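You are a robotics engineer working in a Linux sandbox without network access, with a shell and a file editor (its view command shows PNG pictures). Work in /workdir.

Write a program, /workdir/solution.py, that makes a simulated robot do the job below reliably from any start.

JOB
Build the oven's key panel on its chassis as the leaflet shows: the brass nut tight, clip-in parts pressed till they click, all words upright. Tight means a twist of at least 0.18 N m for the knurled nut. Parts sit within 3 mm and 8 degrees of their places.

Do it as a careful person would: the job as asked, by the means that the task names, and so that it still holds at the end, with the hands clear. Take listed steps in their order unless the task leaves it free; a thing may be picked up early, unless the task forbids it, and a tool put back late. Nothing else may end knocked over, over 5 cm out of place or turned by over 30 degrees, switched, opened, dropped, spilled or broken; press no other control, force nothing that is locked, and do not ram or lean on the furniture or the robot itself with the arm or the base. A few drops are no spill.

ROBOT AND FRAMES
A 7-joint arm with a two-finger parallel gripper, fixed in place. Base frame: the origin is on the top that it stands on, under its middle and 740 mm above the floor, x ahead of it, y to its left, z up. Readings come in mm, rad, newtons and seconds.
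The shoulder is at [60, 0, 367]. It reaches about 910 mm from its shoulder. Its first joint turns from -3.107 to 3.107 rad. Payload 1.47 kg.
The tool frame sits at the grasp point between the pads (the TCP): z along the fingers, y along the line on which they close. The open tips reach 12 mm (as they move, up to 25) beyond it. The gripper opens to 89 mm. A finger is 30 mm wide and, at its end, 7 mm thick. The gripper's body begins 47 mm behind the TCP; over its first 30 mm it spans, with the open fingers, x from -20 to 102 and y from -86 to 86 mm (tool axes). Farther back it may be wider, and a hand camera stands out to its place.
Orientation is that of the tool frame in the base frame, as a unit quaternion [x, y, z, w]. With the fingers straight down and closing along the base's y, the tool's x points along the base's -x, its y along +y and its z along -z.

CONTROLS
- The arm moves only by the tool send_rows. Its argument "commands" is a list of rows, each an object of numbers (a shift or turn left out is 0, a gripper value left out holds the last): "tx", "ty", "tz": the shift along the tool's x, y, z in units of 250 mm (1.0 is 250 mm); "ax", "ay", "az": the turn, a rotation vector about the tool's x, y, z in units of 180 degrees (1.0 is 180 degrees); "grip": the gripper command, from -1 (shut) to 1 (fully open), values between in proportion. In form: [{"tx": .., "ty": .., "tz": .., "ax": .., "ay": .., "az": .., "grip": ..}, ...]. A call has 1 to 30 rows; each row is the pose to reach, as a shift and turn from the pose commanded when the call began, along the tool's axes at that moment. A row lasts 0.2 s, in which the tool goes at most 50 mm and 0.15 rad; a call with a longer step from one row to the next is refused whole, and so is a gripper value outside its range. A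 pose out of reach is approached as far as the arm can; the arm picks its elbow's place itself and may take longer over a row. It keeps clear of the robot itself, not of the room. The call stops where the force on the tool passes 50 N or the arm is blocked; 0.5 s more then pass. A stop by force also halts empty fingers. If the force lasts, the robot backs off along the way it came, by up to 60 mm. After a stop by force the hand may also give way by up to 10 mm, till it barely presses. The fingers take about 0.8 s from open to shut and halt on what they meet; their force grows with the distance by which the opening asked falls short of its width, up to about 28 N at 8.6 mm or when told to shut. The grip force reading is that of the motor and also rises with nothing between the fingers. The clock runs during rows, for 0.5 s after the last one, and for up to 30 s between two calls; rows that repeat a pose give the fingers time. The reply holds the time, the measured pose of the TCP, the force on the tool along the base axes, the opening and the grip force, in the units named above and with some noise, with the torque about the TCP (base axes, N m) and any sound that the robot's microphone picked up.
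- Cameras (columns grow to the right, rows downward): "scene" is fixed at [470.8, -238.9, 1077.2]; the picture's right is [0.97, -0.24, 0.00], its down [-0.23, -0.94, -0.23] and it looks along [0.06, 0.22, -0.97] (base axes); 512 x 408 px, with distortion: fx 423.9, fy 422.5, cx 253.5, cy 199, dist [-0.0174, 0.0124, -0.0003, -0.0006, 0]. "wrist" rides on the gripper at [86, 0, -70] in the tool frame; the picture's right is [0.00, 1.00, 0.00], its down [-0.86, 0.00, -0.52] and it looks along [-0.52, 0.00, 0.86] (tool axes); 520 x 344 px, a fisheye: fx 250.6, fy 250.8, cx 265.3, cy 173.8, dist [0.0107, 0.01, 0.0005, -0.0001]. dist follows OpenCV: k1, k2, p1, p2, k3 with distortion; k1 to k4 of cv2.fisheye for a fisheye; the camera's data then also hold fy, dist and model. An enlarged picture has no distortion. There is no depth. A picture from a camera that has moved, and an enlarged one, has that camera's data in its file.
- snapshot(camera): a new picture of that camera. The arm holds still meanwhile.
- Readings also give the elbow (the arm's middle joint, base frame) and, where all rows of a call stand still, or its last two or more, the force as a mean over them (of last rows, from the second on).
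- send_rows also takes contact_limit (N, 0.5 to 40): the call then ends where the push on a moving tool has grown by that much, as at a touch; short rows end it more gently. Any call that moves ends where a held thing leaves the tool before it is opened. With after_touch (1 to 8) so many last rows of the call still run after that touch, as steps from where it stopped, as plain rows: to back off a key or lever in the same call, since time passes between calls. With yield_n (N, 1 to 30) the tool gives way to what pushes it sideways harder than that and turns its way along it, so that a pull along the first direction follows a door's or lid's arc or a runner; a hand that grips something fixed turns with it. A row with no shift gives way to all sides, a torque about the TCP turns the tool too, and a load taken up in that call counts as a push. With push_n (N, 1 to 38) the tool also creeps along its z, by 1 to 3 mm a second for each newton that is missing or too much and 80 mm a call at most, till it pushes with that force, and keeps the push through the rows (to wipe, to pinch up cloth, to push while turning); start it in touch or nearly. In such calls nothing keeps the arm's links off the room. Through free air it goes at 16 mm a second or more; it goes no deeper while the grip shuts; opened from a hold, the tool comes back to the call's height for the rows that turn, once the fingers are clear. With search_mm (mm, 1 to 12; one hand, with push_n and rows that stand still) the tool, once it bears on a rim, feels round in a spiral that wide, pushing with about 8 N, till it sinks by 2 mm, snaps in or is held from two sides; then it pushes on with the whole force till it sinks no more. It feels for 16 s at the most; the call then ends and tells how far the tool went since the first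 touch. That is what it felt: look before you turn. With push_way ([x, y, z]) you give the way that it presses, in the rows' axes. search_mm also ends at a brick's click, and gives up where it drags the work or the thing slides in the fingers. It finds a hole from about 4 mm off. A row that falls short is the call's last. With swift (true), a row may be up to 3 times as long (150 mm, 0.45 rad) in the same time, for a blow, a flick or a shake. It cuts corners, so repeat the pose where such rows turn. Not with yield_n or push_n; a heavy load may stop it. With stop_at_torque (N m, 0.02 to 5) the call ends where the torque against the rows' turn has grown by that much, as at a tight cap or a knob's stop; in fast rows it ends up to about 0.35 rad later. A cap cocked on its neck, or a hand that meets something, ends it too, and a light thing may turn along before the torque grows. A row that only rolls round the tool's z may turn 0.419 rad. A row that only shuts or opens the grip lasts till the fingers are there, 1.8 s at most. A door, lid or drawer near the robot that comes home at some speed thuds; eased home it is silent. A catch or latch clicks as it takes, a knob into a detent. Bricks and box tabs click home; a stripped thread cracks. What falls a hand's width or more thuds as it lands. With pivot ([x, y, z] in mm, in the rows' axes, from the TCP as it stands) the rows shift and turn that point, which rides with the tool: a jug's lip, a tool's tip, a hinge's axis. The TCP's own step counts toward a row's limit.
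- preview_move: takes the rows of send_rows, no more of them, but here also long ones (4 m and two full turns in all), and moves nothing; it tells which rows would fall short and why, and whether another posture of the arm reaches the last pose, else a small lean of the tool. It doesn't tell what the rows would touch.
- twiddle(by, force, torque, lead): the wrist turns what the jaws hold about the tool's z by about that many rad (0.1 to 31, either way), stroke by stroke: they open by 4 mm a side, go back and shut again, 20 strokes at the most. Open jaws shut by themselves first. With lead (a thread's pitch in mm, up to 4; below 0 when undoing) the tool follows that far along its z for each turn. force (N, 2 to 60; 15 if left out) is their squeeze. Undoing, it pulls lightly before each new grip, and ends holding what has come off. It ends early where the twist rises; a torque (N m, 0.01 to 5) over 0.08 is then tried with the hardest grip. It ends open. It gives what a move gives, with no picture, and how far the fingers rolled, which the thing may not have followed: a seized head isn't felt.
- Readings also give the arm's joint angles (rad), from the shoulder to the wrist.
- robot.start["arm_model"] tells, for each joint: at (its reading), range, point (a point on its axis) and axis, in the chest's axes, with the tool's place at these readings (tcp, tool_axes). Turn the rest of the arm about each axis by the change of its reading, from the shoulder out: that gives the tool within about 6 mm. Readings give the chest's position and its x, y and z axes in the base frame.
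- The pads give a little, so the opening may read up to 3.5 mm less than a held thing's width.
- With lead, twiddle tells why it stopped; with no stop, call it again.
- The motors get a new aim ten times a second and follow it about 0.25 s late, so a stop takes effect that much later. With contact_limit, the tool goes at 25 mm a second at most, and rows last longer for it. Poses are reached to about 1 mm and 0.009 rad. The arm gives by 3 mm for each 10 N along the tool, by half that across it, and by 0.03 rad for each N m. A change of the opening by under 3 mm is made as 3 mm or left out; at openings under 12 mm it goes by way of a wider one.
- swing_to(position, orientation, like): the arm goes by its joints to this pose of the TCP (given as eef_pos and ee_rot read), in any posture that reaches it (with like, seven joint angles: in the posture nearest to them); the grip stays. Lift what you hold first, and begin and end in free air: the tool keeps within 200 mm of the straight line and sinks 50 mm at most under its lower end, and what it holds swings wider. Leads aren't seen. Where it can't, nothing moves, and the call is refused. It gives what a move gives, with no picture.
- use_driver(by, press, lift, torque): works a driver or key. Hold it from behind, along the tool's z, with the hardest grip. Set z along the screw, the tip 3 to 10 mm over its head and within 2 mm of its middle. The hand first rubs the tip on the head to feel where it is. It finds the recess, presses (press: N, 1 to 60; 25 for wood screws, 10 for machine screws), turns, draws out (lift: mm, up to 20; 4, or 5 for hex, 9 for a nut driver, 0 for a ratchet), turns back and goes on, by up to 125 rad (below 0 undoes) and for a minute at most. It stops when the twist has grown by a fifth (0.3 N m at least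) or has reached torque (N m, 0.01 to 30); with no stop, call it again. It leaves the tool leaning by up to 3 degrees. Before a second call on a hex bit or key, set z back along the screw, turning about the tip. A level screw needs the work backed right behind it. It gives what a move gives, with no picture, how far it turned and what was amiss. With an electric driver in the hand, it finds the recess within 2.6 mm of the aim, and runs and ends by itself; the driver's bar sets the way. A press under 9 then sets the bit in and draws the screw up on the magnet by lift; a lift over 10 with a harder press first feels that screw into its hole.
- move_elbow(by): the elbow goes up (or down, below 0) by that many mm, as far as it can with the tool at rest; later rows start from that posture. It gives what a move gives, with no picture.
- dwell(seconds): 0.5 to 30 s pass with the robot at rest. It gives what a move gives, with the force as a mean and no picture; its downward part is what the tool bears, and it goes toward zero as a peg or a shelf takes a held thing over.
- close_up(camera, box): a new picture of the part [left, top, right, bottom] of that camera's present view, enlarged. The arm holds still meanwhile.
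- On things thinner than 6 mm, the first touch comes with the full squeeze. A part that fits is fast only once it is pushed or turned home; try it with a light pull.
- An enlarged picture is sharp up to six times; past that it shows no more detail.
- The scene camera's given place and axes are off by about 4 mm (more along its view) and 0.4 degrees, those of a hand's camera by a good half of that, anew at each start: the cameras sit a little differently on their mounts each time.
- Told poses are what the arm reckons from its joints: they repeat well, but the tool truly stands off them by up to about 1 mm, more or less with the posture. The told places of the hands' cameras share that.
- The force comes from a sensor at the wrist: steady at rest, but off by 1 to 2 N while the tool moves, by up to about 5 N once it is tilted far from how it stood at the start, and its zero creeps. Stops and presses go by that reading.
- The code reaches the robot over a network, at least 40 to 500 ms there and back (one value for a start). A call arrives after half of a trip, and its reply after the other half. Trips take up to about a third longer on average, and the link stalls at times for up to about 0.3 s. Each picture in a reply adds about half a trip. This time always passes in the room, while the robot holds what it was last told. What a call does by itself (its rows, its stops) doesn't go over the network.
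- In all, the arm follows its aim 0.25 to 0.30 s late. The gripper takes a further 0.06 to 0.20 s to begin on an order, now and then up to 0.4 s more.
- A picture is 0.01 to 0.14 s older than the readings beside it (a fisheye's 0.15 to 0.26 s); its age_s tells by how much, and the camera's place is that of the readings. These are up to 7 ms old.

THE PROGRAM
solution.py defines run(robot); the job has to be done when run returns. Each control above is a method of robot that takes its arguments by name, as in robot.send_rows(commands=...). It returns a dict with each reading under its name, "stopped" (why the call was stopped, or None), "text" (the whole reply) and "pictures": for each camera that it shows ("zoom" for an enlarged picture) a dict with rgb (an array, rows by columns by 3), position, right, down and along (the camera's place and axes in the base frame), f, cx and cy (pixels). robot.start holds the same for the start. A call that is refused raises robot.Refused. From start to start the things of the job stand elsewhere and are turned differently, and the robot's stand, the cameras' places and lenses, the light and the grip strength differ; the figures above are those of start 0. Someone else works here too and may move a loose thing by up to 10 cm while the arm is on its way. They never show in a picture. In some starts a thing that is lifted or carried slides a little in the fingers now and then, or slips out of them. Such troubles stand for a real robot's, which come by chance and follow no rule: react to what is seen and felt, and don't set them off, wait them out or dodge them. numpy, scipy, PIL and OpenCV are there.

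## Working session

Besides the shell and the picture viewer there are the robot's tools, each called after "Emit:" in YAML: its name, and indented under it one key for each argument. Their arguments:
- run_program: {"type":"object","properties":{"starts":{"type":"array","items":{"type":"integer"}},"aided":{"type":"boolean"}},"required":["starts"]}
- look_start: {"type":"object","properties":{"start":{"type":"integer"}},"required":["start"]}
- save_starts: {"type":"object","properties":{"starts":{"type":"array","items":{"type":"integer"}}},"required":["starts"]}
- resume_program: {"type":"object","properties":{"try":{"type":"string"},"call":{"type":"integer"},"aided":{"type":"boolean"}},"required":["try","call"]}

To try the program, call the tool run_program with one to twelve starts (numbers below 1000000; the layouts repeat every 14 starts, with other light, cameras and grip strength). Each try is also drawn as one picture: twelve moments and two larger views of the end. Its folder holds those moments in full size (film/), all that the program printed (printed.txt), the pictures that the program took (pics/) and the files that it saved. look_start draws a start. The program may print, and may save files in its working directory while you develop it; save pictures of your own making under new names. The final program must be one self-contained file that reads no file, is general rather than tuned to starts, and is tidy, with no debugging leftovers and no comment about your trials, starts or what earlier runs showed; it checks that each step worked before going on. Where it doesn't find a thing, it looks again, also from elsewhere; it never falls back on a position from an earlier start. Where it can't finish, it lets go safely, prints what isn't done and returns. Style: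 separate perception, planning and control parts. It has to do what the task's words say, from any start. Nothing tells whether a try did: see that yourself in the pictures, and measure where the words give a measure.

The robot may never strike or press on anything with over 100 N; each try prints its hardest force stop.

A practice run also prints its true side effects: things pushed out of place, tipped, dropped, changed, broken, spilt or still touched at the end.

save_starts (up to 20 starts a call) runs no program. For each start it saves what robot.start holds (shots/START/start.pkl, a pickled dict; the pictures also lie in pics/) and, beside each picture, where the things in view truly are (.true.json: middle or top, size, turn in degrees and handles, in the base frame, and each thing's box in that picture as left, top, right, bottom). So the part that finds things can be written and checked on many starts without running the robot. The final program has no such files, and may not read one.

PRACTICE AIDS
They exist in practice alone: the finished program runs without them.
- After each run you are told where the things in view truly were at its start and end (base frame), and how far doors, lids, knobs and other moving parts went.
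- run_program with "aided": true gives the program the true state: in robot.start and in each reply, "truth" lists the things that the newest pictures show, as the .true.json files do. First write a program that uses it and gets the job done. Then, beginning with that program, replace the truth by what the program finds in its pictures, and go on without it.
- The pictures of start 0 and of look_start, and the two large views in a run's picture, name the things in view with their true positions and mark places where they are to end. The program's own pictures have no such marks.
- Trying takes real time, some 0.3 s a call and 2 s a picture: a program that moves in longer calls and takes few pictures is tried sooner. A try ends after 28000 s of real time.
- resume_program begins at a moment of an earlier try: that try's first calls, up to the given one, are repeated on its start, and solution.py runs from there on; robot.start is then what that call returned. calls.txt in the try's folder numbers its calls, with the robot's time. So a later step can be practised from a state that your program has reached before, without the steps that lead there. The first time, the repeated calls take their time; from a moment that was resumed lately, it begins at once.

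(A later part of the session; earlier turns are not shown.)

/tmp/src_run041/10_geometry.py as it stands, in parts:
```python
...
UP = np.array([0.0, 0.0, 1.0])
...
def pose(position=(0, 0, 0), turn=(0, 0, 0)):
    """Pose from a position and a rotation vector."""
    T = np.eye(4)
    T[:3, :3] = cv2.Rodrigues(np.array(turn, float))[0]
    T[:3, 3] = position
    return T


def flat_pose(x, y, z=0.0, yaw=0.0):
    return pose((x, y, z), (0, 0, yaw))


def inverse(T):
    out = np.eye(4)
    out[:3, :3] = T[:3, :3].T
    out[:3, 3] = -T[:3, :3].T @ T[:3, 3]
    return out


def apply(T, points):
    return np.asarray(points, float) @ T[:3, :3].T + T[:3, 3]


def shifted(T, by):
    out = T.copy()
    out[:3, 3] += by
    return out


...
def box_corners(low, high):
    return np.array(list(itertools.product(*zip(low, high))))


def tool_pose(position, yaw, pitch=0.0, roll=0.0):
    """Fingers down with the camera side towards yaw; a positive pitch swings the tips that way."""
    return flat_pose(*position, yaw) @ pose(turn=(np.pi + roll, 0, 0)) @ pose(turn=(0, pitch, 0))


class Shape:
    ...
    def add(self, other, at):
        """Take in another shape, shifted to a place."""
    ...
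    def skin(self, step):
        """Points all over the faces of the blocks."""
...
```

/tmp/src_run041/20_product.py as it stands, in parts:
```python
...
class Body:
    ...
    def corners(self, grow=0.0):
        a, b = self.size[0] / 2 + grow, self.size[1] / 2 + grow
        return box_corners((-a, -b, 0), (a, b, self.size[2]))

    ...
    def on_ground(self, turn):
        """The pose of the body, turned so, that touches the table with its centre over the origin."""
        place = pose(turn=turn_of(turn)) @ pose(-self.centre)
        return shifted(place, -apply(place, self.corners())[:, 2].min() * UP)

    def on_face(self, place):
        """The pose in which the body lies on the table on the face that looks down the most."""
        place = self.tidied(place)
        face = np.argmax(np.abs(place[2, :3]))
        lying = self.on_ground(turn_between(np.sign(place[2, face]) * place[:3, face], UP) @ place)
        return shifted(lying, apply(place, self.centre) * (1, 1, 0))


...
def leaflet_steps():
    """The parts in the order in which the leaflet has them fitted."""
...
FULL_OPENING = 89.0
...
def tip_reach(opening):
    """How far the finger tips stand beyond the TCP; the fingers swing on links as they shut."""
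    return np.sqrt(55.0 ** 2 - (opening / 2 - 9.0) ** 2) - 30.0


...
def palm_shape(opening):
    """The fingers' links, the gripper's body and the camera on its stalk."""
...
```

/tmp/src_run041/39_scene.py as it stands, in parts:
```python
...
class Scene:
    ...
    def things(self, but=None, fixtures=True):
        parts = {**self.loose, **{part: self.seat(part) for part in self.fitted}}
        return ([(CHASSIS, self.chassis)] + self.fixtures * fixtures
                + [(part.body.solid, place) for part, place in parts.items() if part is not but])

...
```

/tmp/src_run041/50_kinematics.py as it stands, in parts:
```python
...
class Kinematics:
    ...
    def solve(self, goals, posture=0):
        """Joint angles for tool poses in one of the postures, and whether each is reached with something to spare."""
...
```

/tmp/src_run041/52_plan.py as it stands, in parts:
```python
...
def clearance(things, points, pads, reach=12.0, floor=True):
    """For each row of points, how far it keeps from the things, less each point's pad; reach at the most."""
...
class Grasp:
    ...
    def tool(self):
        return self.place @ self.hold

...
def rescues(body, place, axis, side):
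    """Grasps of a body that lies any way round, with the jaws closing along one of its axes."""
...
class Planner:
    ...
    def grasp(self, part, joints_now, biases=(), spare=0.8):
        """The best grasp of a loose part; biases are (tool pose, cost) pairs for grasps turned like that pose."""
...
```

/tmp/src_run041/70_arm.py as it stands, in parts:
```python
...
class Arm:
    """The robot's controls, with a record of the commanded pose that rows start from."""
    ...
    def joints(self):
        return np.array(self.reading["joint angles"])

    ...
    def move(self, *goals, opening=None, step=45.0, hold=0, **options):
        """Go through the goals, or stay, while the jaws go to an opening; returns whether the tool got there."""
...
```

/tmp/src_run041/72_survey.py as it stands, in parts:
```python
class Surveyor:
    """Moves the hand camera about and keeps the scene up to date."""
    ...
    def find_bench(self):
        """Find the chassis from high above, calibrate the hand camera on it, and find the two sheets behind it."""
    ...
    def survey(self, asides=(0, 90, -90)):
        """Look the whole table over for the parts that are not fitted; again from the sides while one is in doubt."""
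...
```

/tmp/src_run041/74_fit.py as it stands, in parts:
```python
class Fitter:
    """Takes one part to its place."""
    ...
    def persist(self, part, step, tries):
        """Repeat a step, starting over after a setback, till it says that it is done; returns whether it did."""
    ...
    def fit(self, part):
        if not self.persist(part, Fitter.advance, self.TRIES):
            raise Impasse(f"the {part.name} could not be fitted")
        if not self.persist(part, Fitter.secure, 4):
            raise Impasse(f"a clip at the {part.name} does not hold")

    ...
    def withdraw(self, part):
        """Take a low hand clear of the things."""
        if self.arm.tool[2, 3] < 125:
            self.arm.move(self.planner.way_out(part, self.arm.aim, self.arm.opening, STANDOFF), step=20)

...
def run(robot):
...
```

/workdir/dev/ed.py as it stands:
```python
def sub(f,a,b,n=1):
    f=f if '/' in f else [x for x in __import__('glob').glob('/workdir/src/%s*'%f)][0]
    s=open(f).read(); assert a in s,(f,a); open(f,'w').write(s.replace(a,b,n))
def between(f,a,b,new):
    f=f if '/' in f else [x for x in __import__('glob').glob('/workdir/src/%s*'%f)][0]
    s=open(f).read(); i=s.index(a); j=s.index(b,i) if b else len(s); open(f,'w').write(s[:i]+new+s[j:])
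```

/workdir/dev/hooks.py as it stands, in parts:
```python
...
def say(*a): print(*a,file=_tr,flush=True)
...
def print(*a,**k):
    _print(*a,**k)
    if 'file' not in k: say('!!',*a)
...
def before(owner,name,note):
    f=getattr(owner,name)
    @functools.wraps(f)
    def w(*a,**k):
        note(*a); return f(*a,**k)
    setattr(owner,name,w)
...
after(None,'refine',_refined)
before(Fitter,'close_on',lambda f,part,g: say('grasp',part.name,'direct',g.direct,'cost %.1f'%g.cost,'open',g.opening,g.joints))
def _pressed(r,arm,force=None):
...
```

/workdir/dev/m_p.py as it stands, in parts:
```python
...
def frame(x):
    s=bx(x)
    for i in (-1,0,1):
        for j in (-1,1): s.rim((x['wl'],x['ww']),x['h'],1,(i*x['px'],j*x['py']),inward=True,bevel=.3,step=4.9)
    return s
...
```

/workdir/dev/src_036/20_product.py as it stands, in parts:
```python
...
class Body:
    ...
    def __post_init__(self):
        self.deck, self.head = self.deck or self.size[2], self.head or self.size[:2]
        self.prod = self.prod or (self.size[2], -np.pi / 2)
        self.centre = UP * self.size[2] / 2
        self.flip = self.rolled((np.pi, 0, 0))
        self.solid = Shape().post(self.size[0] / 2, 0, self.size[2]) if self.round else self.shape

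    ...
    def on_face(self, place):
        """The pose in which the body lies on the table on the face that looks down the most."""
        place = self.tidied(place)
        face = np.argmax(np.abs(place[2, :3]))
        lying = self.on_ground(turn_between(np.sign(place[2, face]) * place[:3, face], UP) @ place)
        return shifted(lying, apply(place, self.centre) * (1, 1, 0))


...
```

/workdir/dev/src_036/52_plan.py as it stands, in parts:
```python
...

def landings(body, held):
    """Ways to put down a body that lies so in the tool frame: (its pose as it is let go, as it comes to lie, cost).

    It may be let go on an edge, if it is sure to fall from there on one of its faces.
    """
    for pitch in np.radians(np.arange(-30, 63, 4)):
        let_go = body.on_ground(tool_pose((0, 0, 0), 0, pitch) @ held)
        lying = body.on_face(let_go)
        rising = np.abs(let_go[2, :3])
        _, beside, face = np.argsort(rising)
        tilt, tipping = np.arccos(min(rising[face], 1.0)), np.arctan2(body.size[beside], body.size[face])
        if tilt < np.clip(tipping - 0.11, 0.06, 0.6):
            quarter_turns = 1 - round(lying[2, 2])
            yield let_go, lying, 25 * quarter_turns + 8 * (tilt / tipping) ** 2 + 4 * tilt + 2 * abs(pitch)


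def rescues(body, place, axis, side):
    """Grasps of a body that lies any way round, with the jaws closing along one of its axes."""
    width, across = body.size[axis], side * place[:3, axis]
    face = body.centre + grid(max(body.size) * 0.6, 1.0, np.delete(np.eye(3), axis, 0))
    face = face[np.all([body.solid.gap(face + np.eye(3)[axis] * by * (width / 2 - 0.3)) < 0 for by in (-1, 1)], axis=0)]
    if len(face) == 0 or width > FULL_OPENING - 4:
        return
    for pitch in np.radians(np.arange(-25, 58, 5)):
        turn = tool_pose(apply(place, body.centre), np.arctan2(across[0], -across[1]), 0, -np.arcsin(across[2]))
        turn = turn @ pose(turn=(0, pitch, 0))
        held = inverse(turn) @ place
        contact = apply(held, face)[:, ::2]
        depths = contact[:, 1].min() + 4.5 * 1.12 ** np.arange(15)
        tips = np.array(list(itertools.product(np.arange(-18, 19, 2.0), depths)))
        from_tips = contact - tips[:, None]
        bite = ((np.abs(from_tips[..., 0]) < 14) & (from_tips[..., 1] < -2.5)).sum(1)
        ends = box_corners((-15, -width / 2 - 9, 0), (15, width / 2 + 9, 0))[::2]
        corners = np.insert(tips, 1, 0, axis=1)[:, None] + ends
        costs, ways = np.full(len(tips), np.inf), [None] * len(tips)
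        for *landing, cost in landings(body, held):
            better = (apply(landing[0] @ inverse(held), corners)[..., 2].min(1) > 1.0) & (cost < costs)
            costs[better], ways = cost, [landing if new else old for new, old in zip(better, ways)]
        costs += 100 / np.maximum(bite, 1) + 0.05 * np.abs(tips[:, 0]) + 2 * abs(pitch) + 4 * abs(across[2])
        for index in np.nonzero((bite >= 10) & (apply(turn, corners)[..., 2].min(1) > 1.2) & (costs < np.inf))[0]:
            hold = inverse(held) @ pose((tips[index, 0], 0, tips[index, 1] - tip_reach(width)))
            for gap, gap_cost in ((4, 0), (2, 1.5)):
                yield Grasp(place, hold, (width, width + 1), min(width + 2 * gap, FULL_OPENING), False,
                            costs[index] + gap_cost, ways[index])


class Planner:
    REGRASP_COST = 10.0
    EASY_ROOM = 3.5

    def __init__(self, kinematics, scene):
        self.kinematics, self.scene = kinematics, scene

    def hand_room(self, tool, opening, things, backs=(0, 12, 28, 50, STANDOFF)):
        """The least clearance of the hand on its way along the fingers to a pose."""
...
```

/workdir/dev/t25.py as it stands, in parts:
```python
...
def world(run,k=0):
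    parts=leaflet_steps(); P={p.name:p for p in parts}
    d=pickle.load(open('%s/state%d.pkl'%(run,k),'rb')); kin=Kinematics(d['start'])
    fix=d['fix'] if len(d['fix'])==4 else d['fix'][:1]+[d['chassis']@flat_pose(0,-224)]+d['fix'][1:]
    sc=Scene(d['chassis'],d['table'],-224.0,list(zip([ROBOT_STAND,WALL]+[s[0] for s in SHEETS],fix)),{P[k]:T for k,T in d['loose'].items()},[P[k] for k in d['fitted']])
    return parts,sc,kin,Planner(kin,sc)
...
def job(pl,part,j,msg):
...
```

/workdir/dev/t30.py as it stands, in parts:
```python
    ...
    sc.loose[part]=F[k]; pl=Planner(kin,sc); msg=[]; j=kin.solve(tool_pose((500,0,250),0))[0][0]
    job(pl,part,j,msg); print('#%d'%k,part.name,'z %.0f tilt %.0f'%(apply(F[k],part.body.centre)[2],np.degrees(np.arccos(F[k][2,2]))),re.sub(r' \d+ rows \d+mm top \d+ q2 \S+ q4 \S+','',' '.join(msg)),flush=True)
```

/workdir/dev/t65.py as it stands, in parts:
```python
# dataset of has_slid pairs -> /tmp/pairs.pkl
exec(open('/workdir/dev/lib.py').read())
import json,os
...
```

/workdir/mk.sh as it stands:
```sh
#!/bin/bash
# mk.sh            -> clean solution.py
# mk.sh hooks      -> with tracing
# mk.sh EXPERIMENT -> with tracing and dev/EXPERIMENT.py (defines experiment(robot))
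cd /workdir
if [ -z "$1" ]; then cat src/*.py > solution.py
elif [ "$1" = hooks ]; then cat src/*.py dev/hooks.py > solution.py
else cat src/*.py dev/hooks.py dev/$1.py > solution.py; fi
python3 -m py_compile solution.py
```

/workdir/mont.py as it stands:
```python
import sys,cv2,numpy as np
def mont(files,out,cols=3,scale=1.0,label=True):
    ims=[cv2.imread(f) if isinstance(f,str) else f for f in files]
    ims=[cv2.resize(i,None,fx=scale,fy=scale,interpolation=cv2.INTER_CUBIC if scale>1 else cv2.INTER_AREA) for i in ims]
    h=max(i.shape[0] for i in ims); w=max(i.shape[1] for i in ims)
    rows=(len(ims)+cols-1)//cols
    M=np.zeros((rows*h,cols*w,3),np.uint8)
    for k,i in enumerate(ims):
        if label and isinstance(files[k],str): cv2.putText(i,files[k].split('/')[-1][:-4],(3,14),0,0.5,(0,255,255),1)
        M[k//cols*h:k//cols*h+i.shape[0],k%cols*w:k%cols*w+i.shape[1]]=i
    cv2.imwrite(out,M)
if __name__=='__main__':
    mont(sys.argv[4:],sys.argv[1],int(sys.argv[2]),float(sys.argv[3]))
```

```bash
cd /workdir; export OMP_NUM_THREADS=1; cat dev/t44.py; python3 - <<'E'
exec(open('dev/ed.py').read())
sub('20','''        self.centre = UP * self.size[2] / 2
''','''        self.edged = self.deck < self.size[2]    # a board: its edges are too thin to stand on
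        self.centre = UP * self.size[2] / 2
''')
sub('20','''        face = np.argmax(np.abs(place[2, :3]))
''','''        face = 2 if self.edged else np.argmax(np.abs(place[2, :3]))
''')
between('52','def landings(','def rescues(','''def strain(pitch):
    """The cost of working at the table with the hand pitched so; the steepest angles are a last resort."""
    return 2 * abs(pitch) + 6 * (not -0.53 < pitch < 1.09)


def landings(body, held):
    """Ways to put down a body that lies so in the tool frame: (its pose as it is let go, as it comes to lie, cost).

    It may be let go on an edge, if it is sure to fall from there on one of its faces.
    """
    for pitch in np.radians(np.arange(-42, 75, 4)):
        let_go = body.on_ground(tool_pose((0, 0, 0), 0, pitch) @ held)
        lying = body.on_face(let_go)
        rising = np.minimum(np.abs(let_go[2, :3]), 1.0)
        _, beside, face = np.argsort(rising)
        tilt, tipping = np.arccos(rising[face]), np.arctan2(body.size[beside], body.size[face])
        safe = np.clip(tipping - 0.11, 0.06, 0.6)
        if body.edged:
            tilt, tipping, safe = np.arccos(rising[2]), np.pi / 2, 1.44
        if tilt < safe:
            quarter_turns = 1 - round(lying[2, 2])
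            yield let_go, lying, 25 * quarter_turns + 8 * (tilt / tipping) ** 2 + 4 * tilt + strain(pitch)


''')
between('52','    for pitch in np.radians(np.arange(-25, 58, 5)):','class Planner','''    palm = palm_shape(min(width + 10, FULL_OPENING)).skin(20.0) - tip_reach(width) * UP
    for pitch in np.radians(np.arange(-35, 66, 5)):
        turn = tool_pose(apply(place, body.centre), np.arctan2(across[0], -across[1]), 0, -np.arcsin(across[2]))
        turn = turn @ pose(turn=(0, pitch, 0))
        held = inverse(turn) @ place
        contact = apply(held, face)[:, ::2]
        depths = contact[:, 1].min() + 4.5 * 1.12 ** np.arange(15)
        tips = np.array(list(itertools.product(np.arange(-18, 19, 2.0), depths)))
        from_tips = contact - tips[:, None]
        bite = ((np.abs(from_tips[..., 0]) < 14) & (from_tips[..., 1] < -2.5)).sum(1)
        ends = box_corners((-15, -width / 2 - 9, 0), (15, width / 2 + 9, 0))[::2]

        def over_table(frame):
            """For each place of the tips, how far the hand keeps over the table, with 4 mm less for the palm."""
            lowest = min((ends @ frame[2, :3]).min(), (palm @ frame[2, :3]).min() - 4)
            return tips @ frame[2, ::2] + frame[2, 3] + lowest

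        costs, ways = np.full(len(tips), np.inf), [None] * len(tips)
        for *landing, cost in landings(body, held):
            better = (over_table(landing[0] @ inverse(held)) > 1.0) & (cost < costs)
            costs[better], ways = cost, [landing if new else old for new, old in zip(better, ways)]
        costs += 100 / np.maximum(bite, 1) + 0.05 * np.abs(tips[:, 0]) + strain(pitch) + 4 * abs(across[2])
        for index in np.nonzero((bite >= 10) & (over_table(turn) > 1.2) & (costs < np.inf))[0]:
            hold = inverse(held) @ pose((tips[index, 0], 0, tips[index, 1] - tip_reach(width)))
            for gap, gap_cost in ((4, 0), (2, 1.5)):
                yield Grasp(place, hold, (width, width + 1), min(width + 2 * gap, FULL_OPENING), False,
                            costs[index] + gap_cost, ways[index])


''')
E
./mk.sh; grep -n "def skin" -A16 src/10*; grep -n "def tool_pose" -A8 src/10*; cat dev/lib.py | head -20
```

```text
exec(open('/workdir/dev/t25.py').read().split("if __name__")[0])
import multiprocessing as mp
runs=sorted(glob.glob('/workdir/runs/023_start*'))
def one(seed):
    rng=np.random.default_rng(seed); run=runs[seed%len(runs)]; k=int(rng.choice([0,3,4,6,7,8,9,11,13,14,15,16,17,18])); k=10 if k==3 else k
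    parts,sc,kin,pl=world(run,k); part=parts[k]; sc.loose.pop(part,None); body=part.body
    while True:
        turn=[(np.pi/2,0,0),(-np.pi/2,0,0),(0,np.pi/2,0),(np.pi,0,0)][rng.integers(4)]
        if body.size[0]>40 : turn=(np.pi,0,0)
        xy=apply(sc.chassis,(rng.uniform(-200,260),rng.uniform(-170,130),0))*(1,1,0)
        place=shifted(body.on_face(body.on_ground(flat_pose(0,0,0,rng.uniform(0,6.3))@pose(turn=turn))),xy)
        if clearance(sc.things(part),apply(place,body.skin())[None],0.0,floor=False)[0]>8 and np.linalg.norm(xy[:2]-(60,0))<720: break
    sc.loose[part]=place; msg=[]; t=time.time(); job(pl,part,kin.solve(tool_pose((500,0,250),0))[0][0],msg)
    return '%d %s %s %s up %s %.0fs '%(seed,run[-2:],part.name,xy[:2].round(),place[2,:3].round(),time.time()-t)+' '.join(msg)
if __name__=='__main__':
    with mp.Pool(2) as P:
        for s in P.imap(one,eval(sys.argv[1])): print(s,flush=True)
188:    def skin(self, step):
189-        """Points all over the faces of the blocks."""
190-        points = []
191-        for block in self.blocks:
192-            lines = [np.linspace(low, high, int((high - low) / step) + 2) for low, high in zip(block[:3], block[3:])]
193-            filled = np.stack(np.meshgrid(*lines), -1).reshape(-1, 3)
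194-            points.append(filled[((filled == block[:3]) | (filled == block[3:])).any(1)])
195-        return np.concatenate(points)
196-
197-    def hides(self, points, eye, margin=-0.15):
198-        """Which points a solid, grown by margin, hides from the eye."""
199-        ray = eye - points
200-        ray = np.where(np.abs(ray) < 1e-9, 1e-9, ray)
201-
202-        def crosses(blocks):
203-            t0 = (blocks[None, :, :3] - margin - points[:, None]) / ray[:, None]
204-            t1 = (blocks[None, :, 3:] + margin - points[:, None]) / ray[:, None]
79:def tool_pose(position, yaw, pitch=0.0, roll=0.0):
80-    """Fingers down with the camera side towards yaw; a positive pitch swings the tips that way."""
81-    return flat_pose(*position, yaw) @ pose(turn=(np.pi + roll, 0, 0)) @ pose(turn=(0, pitch, 0))
82-
83-
84-class Shape:
85-    """A thing as the camera sees it: short pieces of its edges, round walls, and solids that hide them."""
86-
87-    def __init__(self):
import glob,pickle,sys
for f in sorted(glob.glob('/workdir/src/*.py')): exec(compile(open(f).read(),f,'exec'))
np.set_printoptions(precision=2,suppress=True,linewidth=170)
sys.path.insert(0,'/workdir')
from mont import mont
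def load(run):
    L=pickle.load(open((glob.glob('/workdir/runs/%s/log.pkl'%run)+glob.glob('/workdir/runs/%s*/log.pkl'%run))[0],'rb'))
    for e in L:
        if 'png' in e['pic']: e['pic']['rgb']=cv2.imdecode(e['pic'].pop('png'),1)
    return L
def draw(view,edges,in_cam,scale=1,trust=None,im=None):
    if im is None: im=cv2.resize(view.rgb[:,:,::-1].astype('u1'),None,fx=scale,fy=scale,interpolation=cv2.INTER_CUBIC)
    m,s,n=view.edge_pixels(edges,in_cam)
    for k,(a,b) in enumerate(zip(m-s*.6,m+s*.6)):
        if np.abs(a).max()>5000: continue
        c=(0,255,0) if edges.outline[k] else (255,255,0)
        if trust is not None and trust[k]<0.3: c=(0,0,255)
        cv2.line(im,tuple(int(x) for x in ((a+.5)*scale-.5)*16),tuple(int(x) for x in ((b+.5)*scale-.5)*16),c,1,cv2.LINE_AA,4)
    return im
def bundle(views,build,x0,sig,incam,rounds=((14,8),(10,4),(6,2),(4,1.2),(3,1.0),(3,1.0)),hide=None):
```

```bash
cd /workdir; export OMP_NUM_THREADS=1; cat > dev/t78.py <<'E'
exec(open('/workdir/dev/t25.py').read().split("if __name__")[0])
import multiprocessing as mp
runs=sorted(glob.glob('/workdir/runs/033_*'))+['/workdir/runs/025_start91','/workdir/runs/025_start92']
def one(seed):
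    rng=np.random.default_rng(seed); run=runs[seed%len(runs)]; k=1+(seed//len(runs)+seed)%2
    parts,sc,kin,pl=world(run,k); part=parts[k]; sc.loose.pop(part,None); body=part.body
    while True:
        xy=apply(sc.chassis,(rng.uniform(-160,160),rng.uniform(-60,190),0))*(1,1,0)
        place=shifted(body.on_face(body.on_ground(flat_pose(0,0,0,rng.uniform(0,6.3))@pose(turn=(np.pi,0,0)))),xy)
        if clearance(sc.things(part),apply(place,body.skin())[None],0.0,floor=False)[0]>5 and np.linalg.norm(xy[:2]-(60,0))<720: break
    sc.loose[part]=place; msg=[]; t=time.time(); job(pl,part,kin.solve(tool_pose((500,0,250),0))[0][0],msg)
    return '%d %s %s %s %.0fs '%(seed,run[-3:],part.name,xy[:2].round(),time.time()-t)+' '.join(msg)
if __name__=='__main__':
    with mp.Pool(2) as P:
        for s in P.imap(one,eval(sys.argv[1])): print(s,flush=True)
E
time timeout 560 python3 dev/t78.py 'range(14)'
```

```text
0 100 switch board [345. 206.] 10s | I c56.0 p-5 1.0s spot 1.1s p-6 6 rows 56mm top 43 q2 -0.0 q4 -0.1 0.1s | I c55.7 p-5 1.0s spot 1.0s p-6 4 rows 0mm top 43 q2 -0.0 q4 -0.1 0.0s | I c55.7 p-5 1.0s spot 1.0s p-6 4 rows 0mm top 43 q2 -0.0 q4 -0.1 0.0s | I c55.7 p-5 0.9s spot 1.0s p-6 4 rows 0mm top 43 q2 -0.0 q4 -0.1 0.0s | I c55.7 p-5 1.0s spot 1.0s p-6 4 rows 0mm top 43 q2 -0.0 q4 -0.1 0.0s LOOP
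1 101 display board [593. 131.] 2s | I c26.1 p-30 1.1s spot 0.6s p74 32 rows 64mm top 67 q2 1.3 q4 -0.4 0.1s | D c0.7 p0 0.2s 20 rows 183mm top 40 q2 -0.3 q4 0.4 0.1s
2 102 switch board [404. 174.] 10s | I c56.0 p-5 1.0s spot 1.1s p-6 15 rows 297mm top 53 q2 -0.1 q4 0.1 0.1s | I c55.7 p-5 1.0s spot 1.0s p-6 4 rows 0mm top 43 q2 0.0 q4 0.1 0.1s | I c55.7 p-5 1.0s spot 1.0s p-6 4 rows 0mm top 43 q2 0.0 q4 0.1 0.1s | I c55.7 p-5 1.0s spot 1.0s p-6 4 rows 0mm top 43 q2 0.0 q4 0.1 0.1s | I c55.7 p-5 1.0s spot 1.0s p-6 4 rows 0mm top 43 q2 0.0 q4 0.1 0.1s LOOP
3 103 display board [359. 161.] 9s | I c32.1 p-25 1.7s spot 6.2s p74 39 rows 511mm top 67 q2 -0.9 q4 -0.3 0.4s | D c2.0 p-0 0.2s 23 rows 353mm top 45 q2 -0.3 q4 0.4 0.1s
4 104 switch board [366. 206.] 10s | I c56.0 p-5 1.0s spot 1.0s p-6 4 rows 32mm top 43 q2 0.0 q4 -0.0 0.1s | I c55.7 p-5 1.0s spot 1.0s p-6 4 rows 0mm top 43 q2 -0.0 q4 -0.0 0.0s | I c55.7 p-5 1.0s spot 1.0s p-6 4 rows 0mm top 43 q2 -0.0 q4 -0.0 0.0s | I c55.7 p-5 0.9s spot 1.0s p-6 4 rows 0mm top 43 q2 -0.0 q4 -0.0 0.0s | I c55.7 p-5 0.9s spot 1.0s p-6 4 rows 0mm top 43 q2 -0.0 q4 -0.0 0.1s LOOP
5 108 display board [340.  33.] 3s | I c25.7 p-30 1.0s spot 1.3s p74 49 rows 388mm top 67 q2 -0.9 q4 0.0 0.3s | D c0.6 p0 0.2s 16 rows 292mm top 45 q2 0.2 q4 -0.3 0.1s
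6 t93 switch board [510. 300.] 10s | I c56.1 p5 1.0s spot 1.0s p6 12 rows 217mm top 48 q2 0.2 q4 0.1 0.1s | I c55.6 p5 0.9s spot 1.0s p6 3 rows 0mm top 43 q2 0.1 q4 0.4 0.0s | I c55.6 p5 0.9s spot 1.0s p6 3 rows 0mm top 43 q2 0.1 q4 0.4 0.0s | I c55.6 p5 1.0s spot 1.0s p6 3 rows 0mm top 43 q2 0.1 q4 0.4 0.0s | I c55.6 p5 0.9s spot 1.0s p6 3 rows 0mm top 43 q2 0.1 q4 0.4 0.1s LOOP
7 t95 display board [ 339. -179.] 3s | I c31.3 p-25 1.8s spot 0.4s p74 31 rows 160mm top 67 q2 1.1 q4 -0.3 0.1s | D c1.7 p-0 0.2s 25 rows 271mm top 45 q2 0.5 q4 -0.6 0.2s
8 t96 switch board [593. 270.] 10s | I c56.0 p5 0.9s spot 1.0s p6 6 rows 57mm top 43 q2 0.0 q4 0.1 0.1s | I c55.7 p5 1.0s spot 1.0s p6 4 rows 0mm top 43 q2 0.0 q4 0.1 0.1s | I c55.7 p5 1.0s spot 1.0s p6 4 rows 0mm top 43 q2 0.0 q4 0.1 0.1s | I c55.7 p5 1.0s spot 1.0s p6 4 rows 0mm top 43 q2 0.0 q4 0.1 0.1s | I c55.7 p5 1.0s spot 1.1s p6 4 rows 0mm top 43 q2 0.0 q4 0.1 0.1s LOOP
9 t97 display board [669.  76.] 18s | I c32.5 p-25 2.0s spot 9.4s p74 second NO PATH 5.9s | D c2.0 p0 0.2s 21 rows 344mm top 45 q2 0.3 q4 -0.4 0.1s
10 t98 switch board [695. 160.] 10s | I c56.1 p5 1.0s spot 1.1s p6 4 rows 43mm top 43 q2 0.0 q4 0.1 0.1s | I c55.7 p5 1.0s spot 1.0s p6 4 rows 0mm top 43 q2 0.0 q4 0.1 0.1s | I c55.7 p5 1.0s spot 1.0s p6 4 rows 0mm top 43 q2 0.0 q4 0.1 0.1s | I c55.7 p5 1.0s spot 1.0s p6 4 rows 0mm top 43 q2 0.0 q4 0.1 0.1s | I c55.7 p5 1.0s spot 1.0s p6 4 rows 0mm top 43 q2 0.0 q4 0.1 0.1s LOOP
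11 t99 display board [330. 178.] 3s | I c26.0 p-25 1.1s spot 1.1s p74 25 rows 345mm top 82 q2 1.1 q4 -0.3 0.1s | D c0.7 p0 0.2s 16 rows 319mm top 40 q2 -0.2 q4 0.3 0.1s
12 t91 switch board [643. 234.] 10s | I c56.0 p-5 1.1s spot 1.1s p-6 11 rows 190mm top 43 q2 -0.0 q4 0.1 0.1s | I c55.6 p-5 1.0s spot 1.0s p-6 4 rows 0mm top 43 q2 0.0 q4 0.1 0.1s | I c55.6 p-5 1.0s spot 1.0s p-6 4 rows 0mm top 43 q2 0.0 q4 0.1 0.0s | I c55.6 p-5 1.0s spot 1.1s p-6 4 rows 0mm top 43 q2 0.0 q4 0.1 0.1s | I c55.6 p-5 1.0s spot 1.0s p-6 4 rows 0mm top 43 q2 0.0 q4 0.1 0.0s LOOP
13 t92 display board [667. 218.] 18s | I c26.0 p-30 1.1s spot 12.0s p74 second NO PATH 4.0s | D c2.2 p-0 0.2s 21 rows 154mm top 40 q2 0.3 q4 -0.4 0.1s
real	1m8.138s
user	2m5.149s
sys	0m0.487s
```

```bash
cd /workdir; export OMP_NUM_THREADS=1; cat > /tmp/t.py <<'E'
exec(open('/workdir/dev/lib.py').read())
parts=leaflet_steps()
src=open('/workdir/src/52_plan.py').read(); i=src.index('def rescues('); j=src.index('class Planner')
f=src[i:j].replace('(bite >= 10)','(bite >= 2)').replace('costs[index] + gap_cost, ways[index])','costs[index] + gap_cost, ways[index], (bite[index], np.degrees(pitch), tips[index]))'); exec(f)
for part in parts[1:3]:
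    body=part.body; place=body.on_face(body.on_ground(pose(turn=(np.pi,0,0))))
    for axis in (0,1):
        gs=[g for g in rescues(body,place,axis,1) if g.landing[1][2,2]>0 and g.opening>g.widths[0]+5]
        gs.sort(key=lambda g:g.cost); print(part.name,axis,len(gs))
        seen=set()
        for g in gs:
            lp=round(np.degrees(np.arcsin((g.landing[0]@g.hold)[2,0]))); key=(round(g.joints[1]),lp)
            if key in seen: continue
            seen.add(key); print('   cost %.1f'%g.cost,g.joints,'land',lp,'tilt %.0f'%np.degrees(np.arccos(g.landing[0][2,2])),'tcp z pick %.1f land %.1f'%(g.tool[2,3],(g.landing[0]@g.hold)[2,3]))
E
python3 /tmp/t.py; grep -n "def grid" -A6 src/10*
```

```text
switch board 0 30
   cost 37.9 (np.int64(6), np.float64(59.99999999999999), array([ 4.  , -9.47])) land -42 tilt 78 tcp z pick 23.4 land 42.0
   cost 40.7 (np.int64(7), np.float64(65.0), array([ 6.  , -7.94])) land -42 tilt 73 tcp z pick 22.6 land 39.5
   cost 47.2 (np.int64(5), np.float64(65.0), array([ 8.  , -4.77])) land -38 tilt 77 tcp z pick 23.1 land 37.3
   cost 47.3 (np.int64(4), np.float64(59.99999999999999), array([10.  ,  0.22])) land -38 tilt 82 tcp z pick 23.8 land 31.9
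   cost 51.5 (np.int64(4), np.float64(-35.0), array([ 0.  , -4.44])) land 70 tilt 75 tcp z pick 24.6 land 32.0
   cost 54.9 (np.int64(3), np.float64(-29.999999999999996), array([ 4.  , -5.59])) land 70 tilt 80 tcp z pick 24.6 land 36.0
   cost 77.3 (np.int64(2), np.float64(-35.0), array([-2.  , -3.49])) land 66 tilt 79 tcp z pick 24.9 land 31.1
switch board 1 51
   cost 37.8 (np.int64(6), np.float64(59.99999999999999), array([ -2.  , -19.86])) land -42 tilt 78 tcp z pick 26.0 land 69.7
   cost 38.8 (np.int64(8), np.float64(65.0), array([  4.  , -11.66])) land -42 tilt 73 tcp z pick 24.5 land 59.4
   cost 46.1 (np.int64(4), np.float64(-29.999999999999996), array([10. , -8.7])) land 74 tilt 76 tcp z pick 28.8 land 54.8
   cost 46.8 (np.int64(4), np.float64(-25.0), array([-4.  ,  0.09])) land 74 tilt 81 tcp z pick 28.8 land 39.0
   cost 51.3 (np.int64(4), np.float64(-35.0), array([ 12.  , -12.93])) land 74 tilt 71 tcp z pick 28.8 land 57.5
   cost 71.8 (np.int64(2), np.float64(-29.999999999999996), array([-8. ,  0.9])) land 70 tilt 80 tcp z pick 29.4 land 36.6
display board 0 50
   cost 27.6 (np.int64(18), np.float64(59.99999999999999), array([ 6.  , -1.81])) land -38 tilt 82 tcp z pick 24.0 land 28.1
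   cost 32.3 (np.int64(23), np.float64(65.0), array([8.  , 0.27])) land -34 tilt 81 tcp z pick 23.6 land 26.6
   cost 33.8 (np.int64(15), np.float64(65.0), array([ 6.  , -3.32])) land -38 tilt 77 tcp z pick 23.3 land 29.8
   cost 36.3 (np.int64(11), np.float64(-35.0), array([ 0.  , -2.63])) land 66 tilt 79 tcp z pick 26.3 land 24.3
display board 1 270
   cost 25.3 (np.int64(24), np.float64(59.99999999999999), array([ 2.  , -8.58])) land -42 tilt 78 tcp z pick 26.6 land 57.4
   cost 25.4 (np.int64(22), np.float64(-29.999999999999996), array([ 4.  , -2.89])) land 74 tilt 76 tcp z pick 30.2 land 45.5
   cost 25.7 (np.int64(25), np.float64(-25.0), array([ 2.  , -0.45])) land 74 tilt 81 tcp z pick 30.2 land 42.8
   cost 26.2 (np.int64(22), np.float64(-29.999999999999996), array([-6.  ,  2.77])) land 70 tilt 80 tcp z pick 30.3 land 35.8
   cost 29.8 (np.int64(28), np.float64(65.0), array([  2.  , -11.89])) land -42 tilt 73 tcp z pick 25.5 land 59.9
   cost 30.8 (np.int64(20), np.float64(-35.0), array([ 2.  , -3.52])) land 74 tilt 71 tcp z pick 30.2 land 43.6
   cost 31.9 (np.int64(19), np.float64(-35.0), array([-4.  ,  0.46])) land 70 tilt 75 tcp z pick 30.4 land 38.6
   cost 40.3 (np.int64(8), np.float64(-35.0), array([-12.  ,   2.82])) land 66 tilt 79 tcp z pick 33.1 land 31.9
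```

```bash
cd /workdir; export OMP_NUM_THREADS=1; python3 - <<'E'
exec(open('dev/ed.py').read())
sub('52','''            tilt, tipping, safe = np.arccos(rising[2]), np.pi / 2, 1.44
''','''            tilt, tipping, safe = np.arccos(rising[2]), np.pi / 2, 1.41
            foot = min(body.corners(), key=lambda corner: let_go[2, :3] @ corner)
            let_go = shifted(let_go, (apply(lying, foot) - apply(let_go, foot)) * (1, 1, 0))
''')
sub('52','''        for index in np.nonzero((bite >= 10) & (over_table(turn) > 1.2) & (costs < np.inf))[0]:
''','''        for index in np.nonzero((bite >= least_bite) & (over_table(turn) > 1.2) & (costs < np.inf))[0]:
''')
sub('52','''    palm = palm_shape(min(width + 10, FULL_OPENING)).skin(20.0) - tip_reach(width) * UP
''','''    palm = palm_shape(min(width + 10, FULL_OPENING)).skin(20.0) - tip_reach(width) * UP
    least_bite = 4 if body.edged else 10
''')
E
./mk.sh; time timeout 570 python3 dev/t78.py 'range(28)' | cut -c1-330
```

```text
0 100 switch board [345. 206.] 2s | I c42.6 p-30 1.2s spot 0.6s p74 27 rows 420mm top 78 q2 0.5 q4 0.8 0.2s | D c0.4 p0 0.2s 18 rows 184mm top 40 q2 -0.3 q4 0.4 0.2s
1 101 display board [593. 131.] 2s | I c26.1 p-30 1.3s spot 0.6s p74 32 rows 66mm top 67 q2 1.2 q4 -0.5 0.1s | D c0.7 p0 0.2s 20 rows 186mm top 40 q2 -0.3 q4 0.4 0.1s
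2 102 switch board [404. 174.] 6s | I c56.0 p-5 1.4s spot 1.8s p-6 21 rows 267mm top 53 q2 -0.2 q4 0.4 0.2s | I c39.9 p60 1.2s spot 0.5s p-42 40 rows 67mm top 57 q2 -0.5 q4 1.2 0.2s | D c0.6 p0 0.2s 9 rows 136mm top 40 q2 -0.0 q4 0.0 0.1s
3 103 display board [359. 161.] 7s | I c33.2 p-30 2.0s spot 4.5s p74 29 rows 356mm top 77 q2 -0.8 q4 -0.9 0.2s | D c2.3 p0 0.2s 23 rows 245mm top 40 q2 -0.4 q4 0.5 0.1s
4 104 switch board [366. 206.] 3s | I c46.9 p-30 1.3s spot 0.8s p74 23 rows 73mm top 68 q2 0.6 q4 0.2 0.1s | D c0.6 p0 0.2s 29 rows 229mm top 40 q2 -0.6 q4 0.7 0.2s
5 108 display board [340.  33.] 2s | I c25.7 p-30 1.3s spot 0.6s p74 37 rows 261mm top 67 q2 0.5 q4 0.2 0.2s | D c0.6 p0 0.2s 35 rows 364mm top 45 q2 -0.6 q4 0.8 0.2s
6 t93 switch board [510. 300.] 5s | I c56.1 p5 1.3s spot 1.3s p6 13 rows 217mm top 48 q2 0.3 q4 -0.0 0.1s | I c39.8 p60 1.1s spot 0.4s p-42 18 rows 100mm top 68 q2 0.4 q4 1.5 0.1s | D c0.7 p0 0.2s 16 rows 154mm top 45 q2 -0.3 q4 0.3 0.1s
7 t95 display board [ 339. -179.] 16s | I c34.6 p-30 2.0s spot 9.7s p70 second NO PATH 3.8s | D c0.8 p0 0.2s 18 rows 271mm top 45 q2 -0.2 q4 0.3 0.1s
8 t96 switch board [593. 270.] 10s | I c46.8 p-30 1.3s spot 3.9s p74 second 37 rows 267mm top 92 q2 1.3 q4 -0.6 4.3s | D c0.7 p0 0.2s 18 rows 165mm top 40 q2 -0.3 q4 0.4 0.1s
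9 t97 display board [669.  76.] 11s | I c52.4 p0 3.5s spot 1.3s p-2 8 rows 20mm top 48 q2 0.1 q4 -0.1 0.1s | I c26.6 p-30 1.3s spot 4.3s p74 52 rows 283mm top 92 q2 1.2 q4 -0.7 0.3s | D c1.6 p-0 0.2s 21 rows 273mm top 45 q2 0.3 q4 -0.4 0.1s
10 t98 switch board [695. 160.] 6s | I c56.1 p5 1.3s spot 1.8s p6 19 rows 33mm top 43 q2 -0.5 q4 0.4 0.1s | I c40.3 p60 1.3s spot 0.5s p-42 24 rows 55mm top 57 q2 -0.8 q4 0.1 0.2s | D c0.6 p0 0.2s 17 rows 164mm top 40 q2 -0.2 q4 0.3 0.2s
11 t99 display board [330. 178.] 4s | I c26.3 p-30 1.3s spot 2.4s p74 34 rows 364mm top 81 q2 1.1 q4 -0.0 0.3s | D c0.7 p0 0.2s 16 rows 302mm top 40 q2 -0.2 q4 0.3 0.1s
12 t91 switch board [643. 234.] 5s | I c56.0 p-5 1.3s spot 1.3s p-6 14 rows 194mm top 43 q2 0.1 q4 -0.2 0.1s | I c39.5 p60 1.2s spot 0.5s p-42 24 rows 55mm top 57 q2 0.8 q4 -0.1 0.1s | D c0.6 p0 0.2s 15 rows 196mm top 40 q2 0.2 q4 -0.2 0.2s
13 t92 display board [667. 218.] 12s | I c26.0 p-30 1.3s spot 6.3s p74 second NO PATH 4.3s | D c2.2 p-0 0.2s 20 rows 150mm top 40 q2 0.3 q4 -0.4 0.1s
14 100 display board [651.  77.] 4s | I c37.0 p-35 2.1s spot 0.9s p66 41 rows 108mm top 52 q2 1.4 q4 -0.7 0.3s | D c0.9 p0 0.2s 15 rows 286mm top 40 q2 0.1 q4 -0.1 0.1s
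15 101 switch board [574. 151.] 2s | I c46.0 p60 1.3s spot 0.4s p-42 18 rows 73mm top 68 q2 -0.7 q4 -0.1 0.1s | D c0.4 p0 0.2s 16 rows 135mm top 40 q2 -0.3 q4 0.4 0.1s
16 102 display board [620. 167.] 11s | I c36.7 p-35 1.9s spot 3.7s p66 second NO PATH 5.0s | D c0.8 p-0 0.2s 31 rows 354mm top 45 q2 -0.4 q4 0.5 0.2s
17 103 switch board [584. 157.] 9s | I c47.2 p-30 1.4s spot 6.2s p74 41 rows 332mm top 68 q2 1.2 q4 -0.6 1.2s | D c0.8 p0 0.2s 19 rows 229mm top 60 q2 -0.2 q4 0.2 0.2s
18 104 display board [630. 277.] 2s | I c26.9 p-30 1.3s spot 0.6s p74 30 rows 126mm top 67 q2 1.0 q4 0.5 0.2s | D c0.6 p0 0.2s 17 rows 163mm top 45 q2 -0.2 q4 0.3 0.1s
19 108 switch board [366. -36.] 15s | I c44.7 p-30 1.2s spot 9.2s p74 second NO PATH 3.9s | D c0.7 p-0 0.2s 33 rows 312mm top 60 q2 -0.6 q4 0.7 0.2s
20 t93 display board [422. 300.] 10s | I c28.3 p-30 1.4s spot 4.1s p74 second NO PATH 4.5s | D c2.2 p-0 0.2s 17 rows 188mm top 40 q2 0.2 q4 -0.2 0.1s
21 t95 switch board [576. -45.] 4s | I c55.2 p-35 1.4s spot 1.7s p70 34 rows 452mm top 72 q2 0.8 q4 -0.2 0.2s | D c0.8 p0 0.2s 14 rows 272mm top 60 q2 0.1 q4 -0.1 0.1s
22 t96 display board [613. 262.] 14s | I c40.5 p-35 2.4s spot 3.7s p66 second NO PATH 7.5s | D c2.6 p0 0.2s 30 rows 229mm top 40 q2 -0.6 q4 0.7 0.2s
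23 t97 switch board [411. 117.] 12s | I c46.0 p-30 1.3s spot 8.6s p74 51 rows 345mm top 68 q2 1.1 q4 -0.3 1.9s | D c0.7 p0 0.2s 20 rows 174mm top 45 q2 -0.4 q4 0.4 0.2s
24 t98 display board [691. -38.] 3s | I c26.0 p-30 1.4s spot 1.2s p74 27 rows 133mm top 67 q2 1.0 q4 0.5 0.1s | D c0.5 p0 0.2s 18 rows 363mm top 40 q2 -0.2 q4 0.2 0.1s
25 t99 switch board [589. 172.] 5s | I c42.3 p-30 1.3s spot 2.7s p74 22 rows 183mm top 68 q2 -0.8 q4 -0.3 0.1s | D c0.5 p0 0.2s 22 rows 245mm top 40 q2 0.4 q4 -0.5 0.2s
26 t91 display board [634. 186.] 2s | I c26.8 p-30 1.3s spot 0.5s p74 25 rows 57mm top 67 q2 0.9 q4 0.4 0.1s | D c0.5 p0 0.2s 18 rows 121mm top 40 q2 -0.3 q4 0.4 0.2s
27 t92 switch board [665. 231.] 4s | I c46.7 p-30 1.2s spot 1.7s p74 45 rows 314mm top 73 q2 1.2 q4 -0.6 0.3s | D c0.8 p0 0.2s 25 rows 208mm top 40 q2 -0.5 q4 0.6 0.2s
real	1m37.434s
user	3m6.552s
sys	0m0.717s
```

```bash
cd /workdir; cat > dev/e20.py <<'E'

FLIP=[False]
_grasps=Planner.grasps; _landings=landings
def _inverted(body,held):
    for a,b,c in _landings(body,held):
        if b[2,2]<0: yield a,b,c-50
def _forced(self,part,place):
    global landings
    if FLIP[0] and sys._getframe(1).f_code.co_name=='grasp':
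        landings=_inverted
        gs=[g for axis in (0,1) for side in (1,-1) for g in rescues(part.body,place,axis,side)]
        landings=_landings
        return iter(gs)
    return _grasps(self,part,place)
Planner.grasps=_forced
pitch_of=lambda T: np.degrees(np.arcsin(T[2,0]))
before(Fitter,'close_on',lambda f,part,g: say('  pick %.0f land %.0f tilt %.0f'%(pitch_of(g.tool),pitch_of(g.landing[0]@g.hold),np.degrees(np.arccos(g.landing[0][2,2]))),g.widths,'at',g.place[:3,3]))
def experiment(robot):
    arm=Arm(robot); sv=Surveyor(arm,leaflet_steps()); sv.find_bench(); sv.survey(); sc=sv.scene
    for part in sv.parts[1:3]:
        f=Fitter(arm,sv); CUR.update(fitter=f,part=part); say('== trial',part.name)
        if not 300<sc.loose[part][0,3]<720: f.persist(part,Fitter.put_aside,4)
        FLIP[0]=True
        if f.planner.grasp(part,arm.joints) is None:
            FLIP[0]=False; f.persist(part,Fitter.put_aside,4); FLIP[0]=True
        ok=f.persist(part,Fitter.put_aside,3); FLIP[0]=False; say('flipped',ok)
        f=Fitter(arm,sv); f.doubt='fallen'; f.TRIES=14
        try: f.fit(part); print(part.name,'fitted')
        except Impasse as e: print('IMPASSE',e); f.withdraw(part)
    arm.move(shifted(arm.aim,100*UP))
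E
./mk.sh e20
```

```text
(no output)
```

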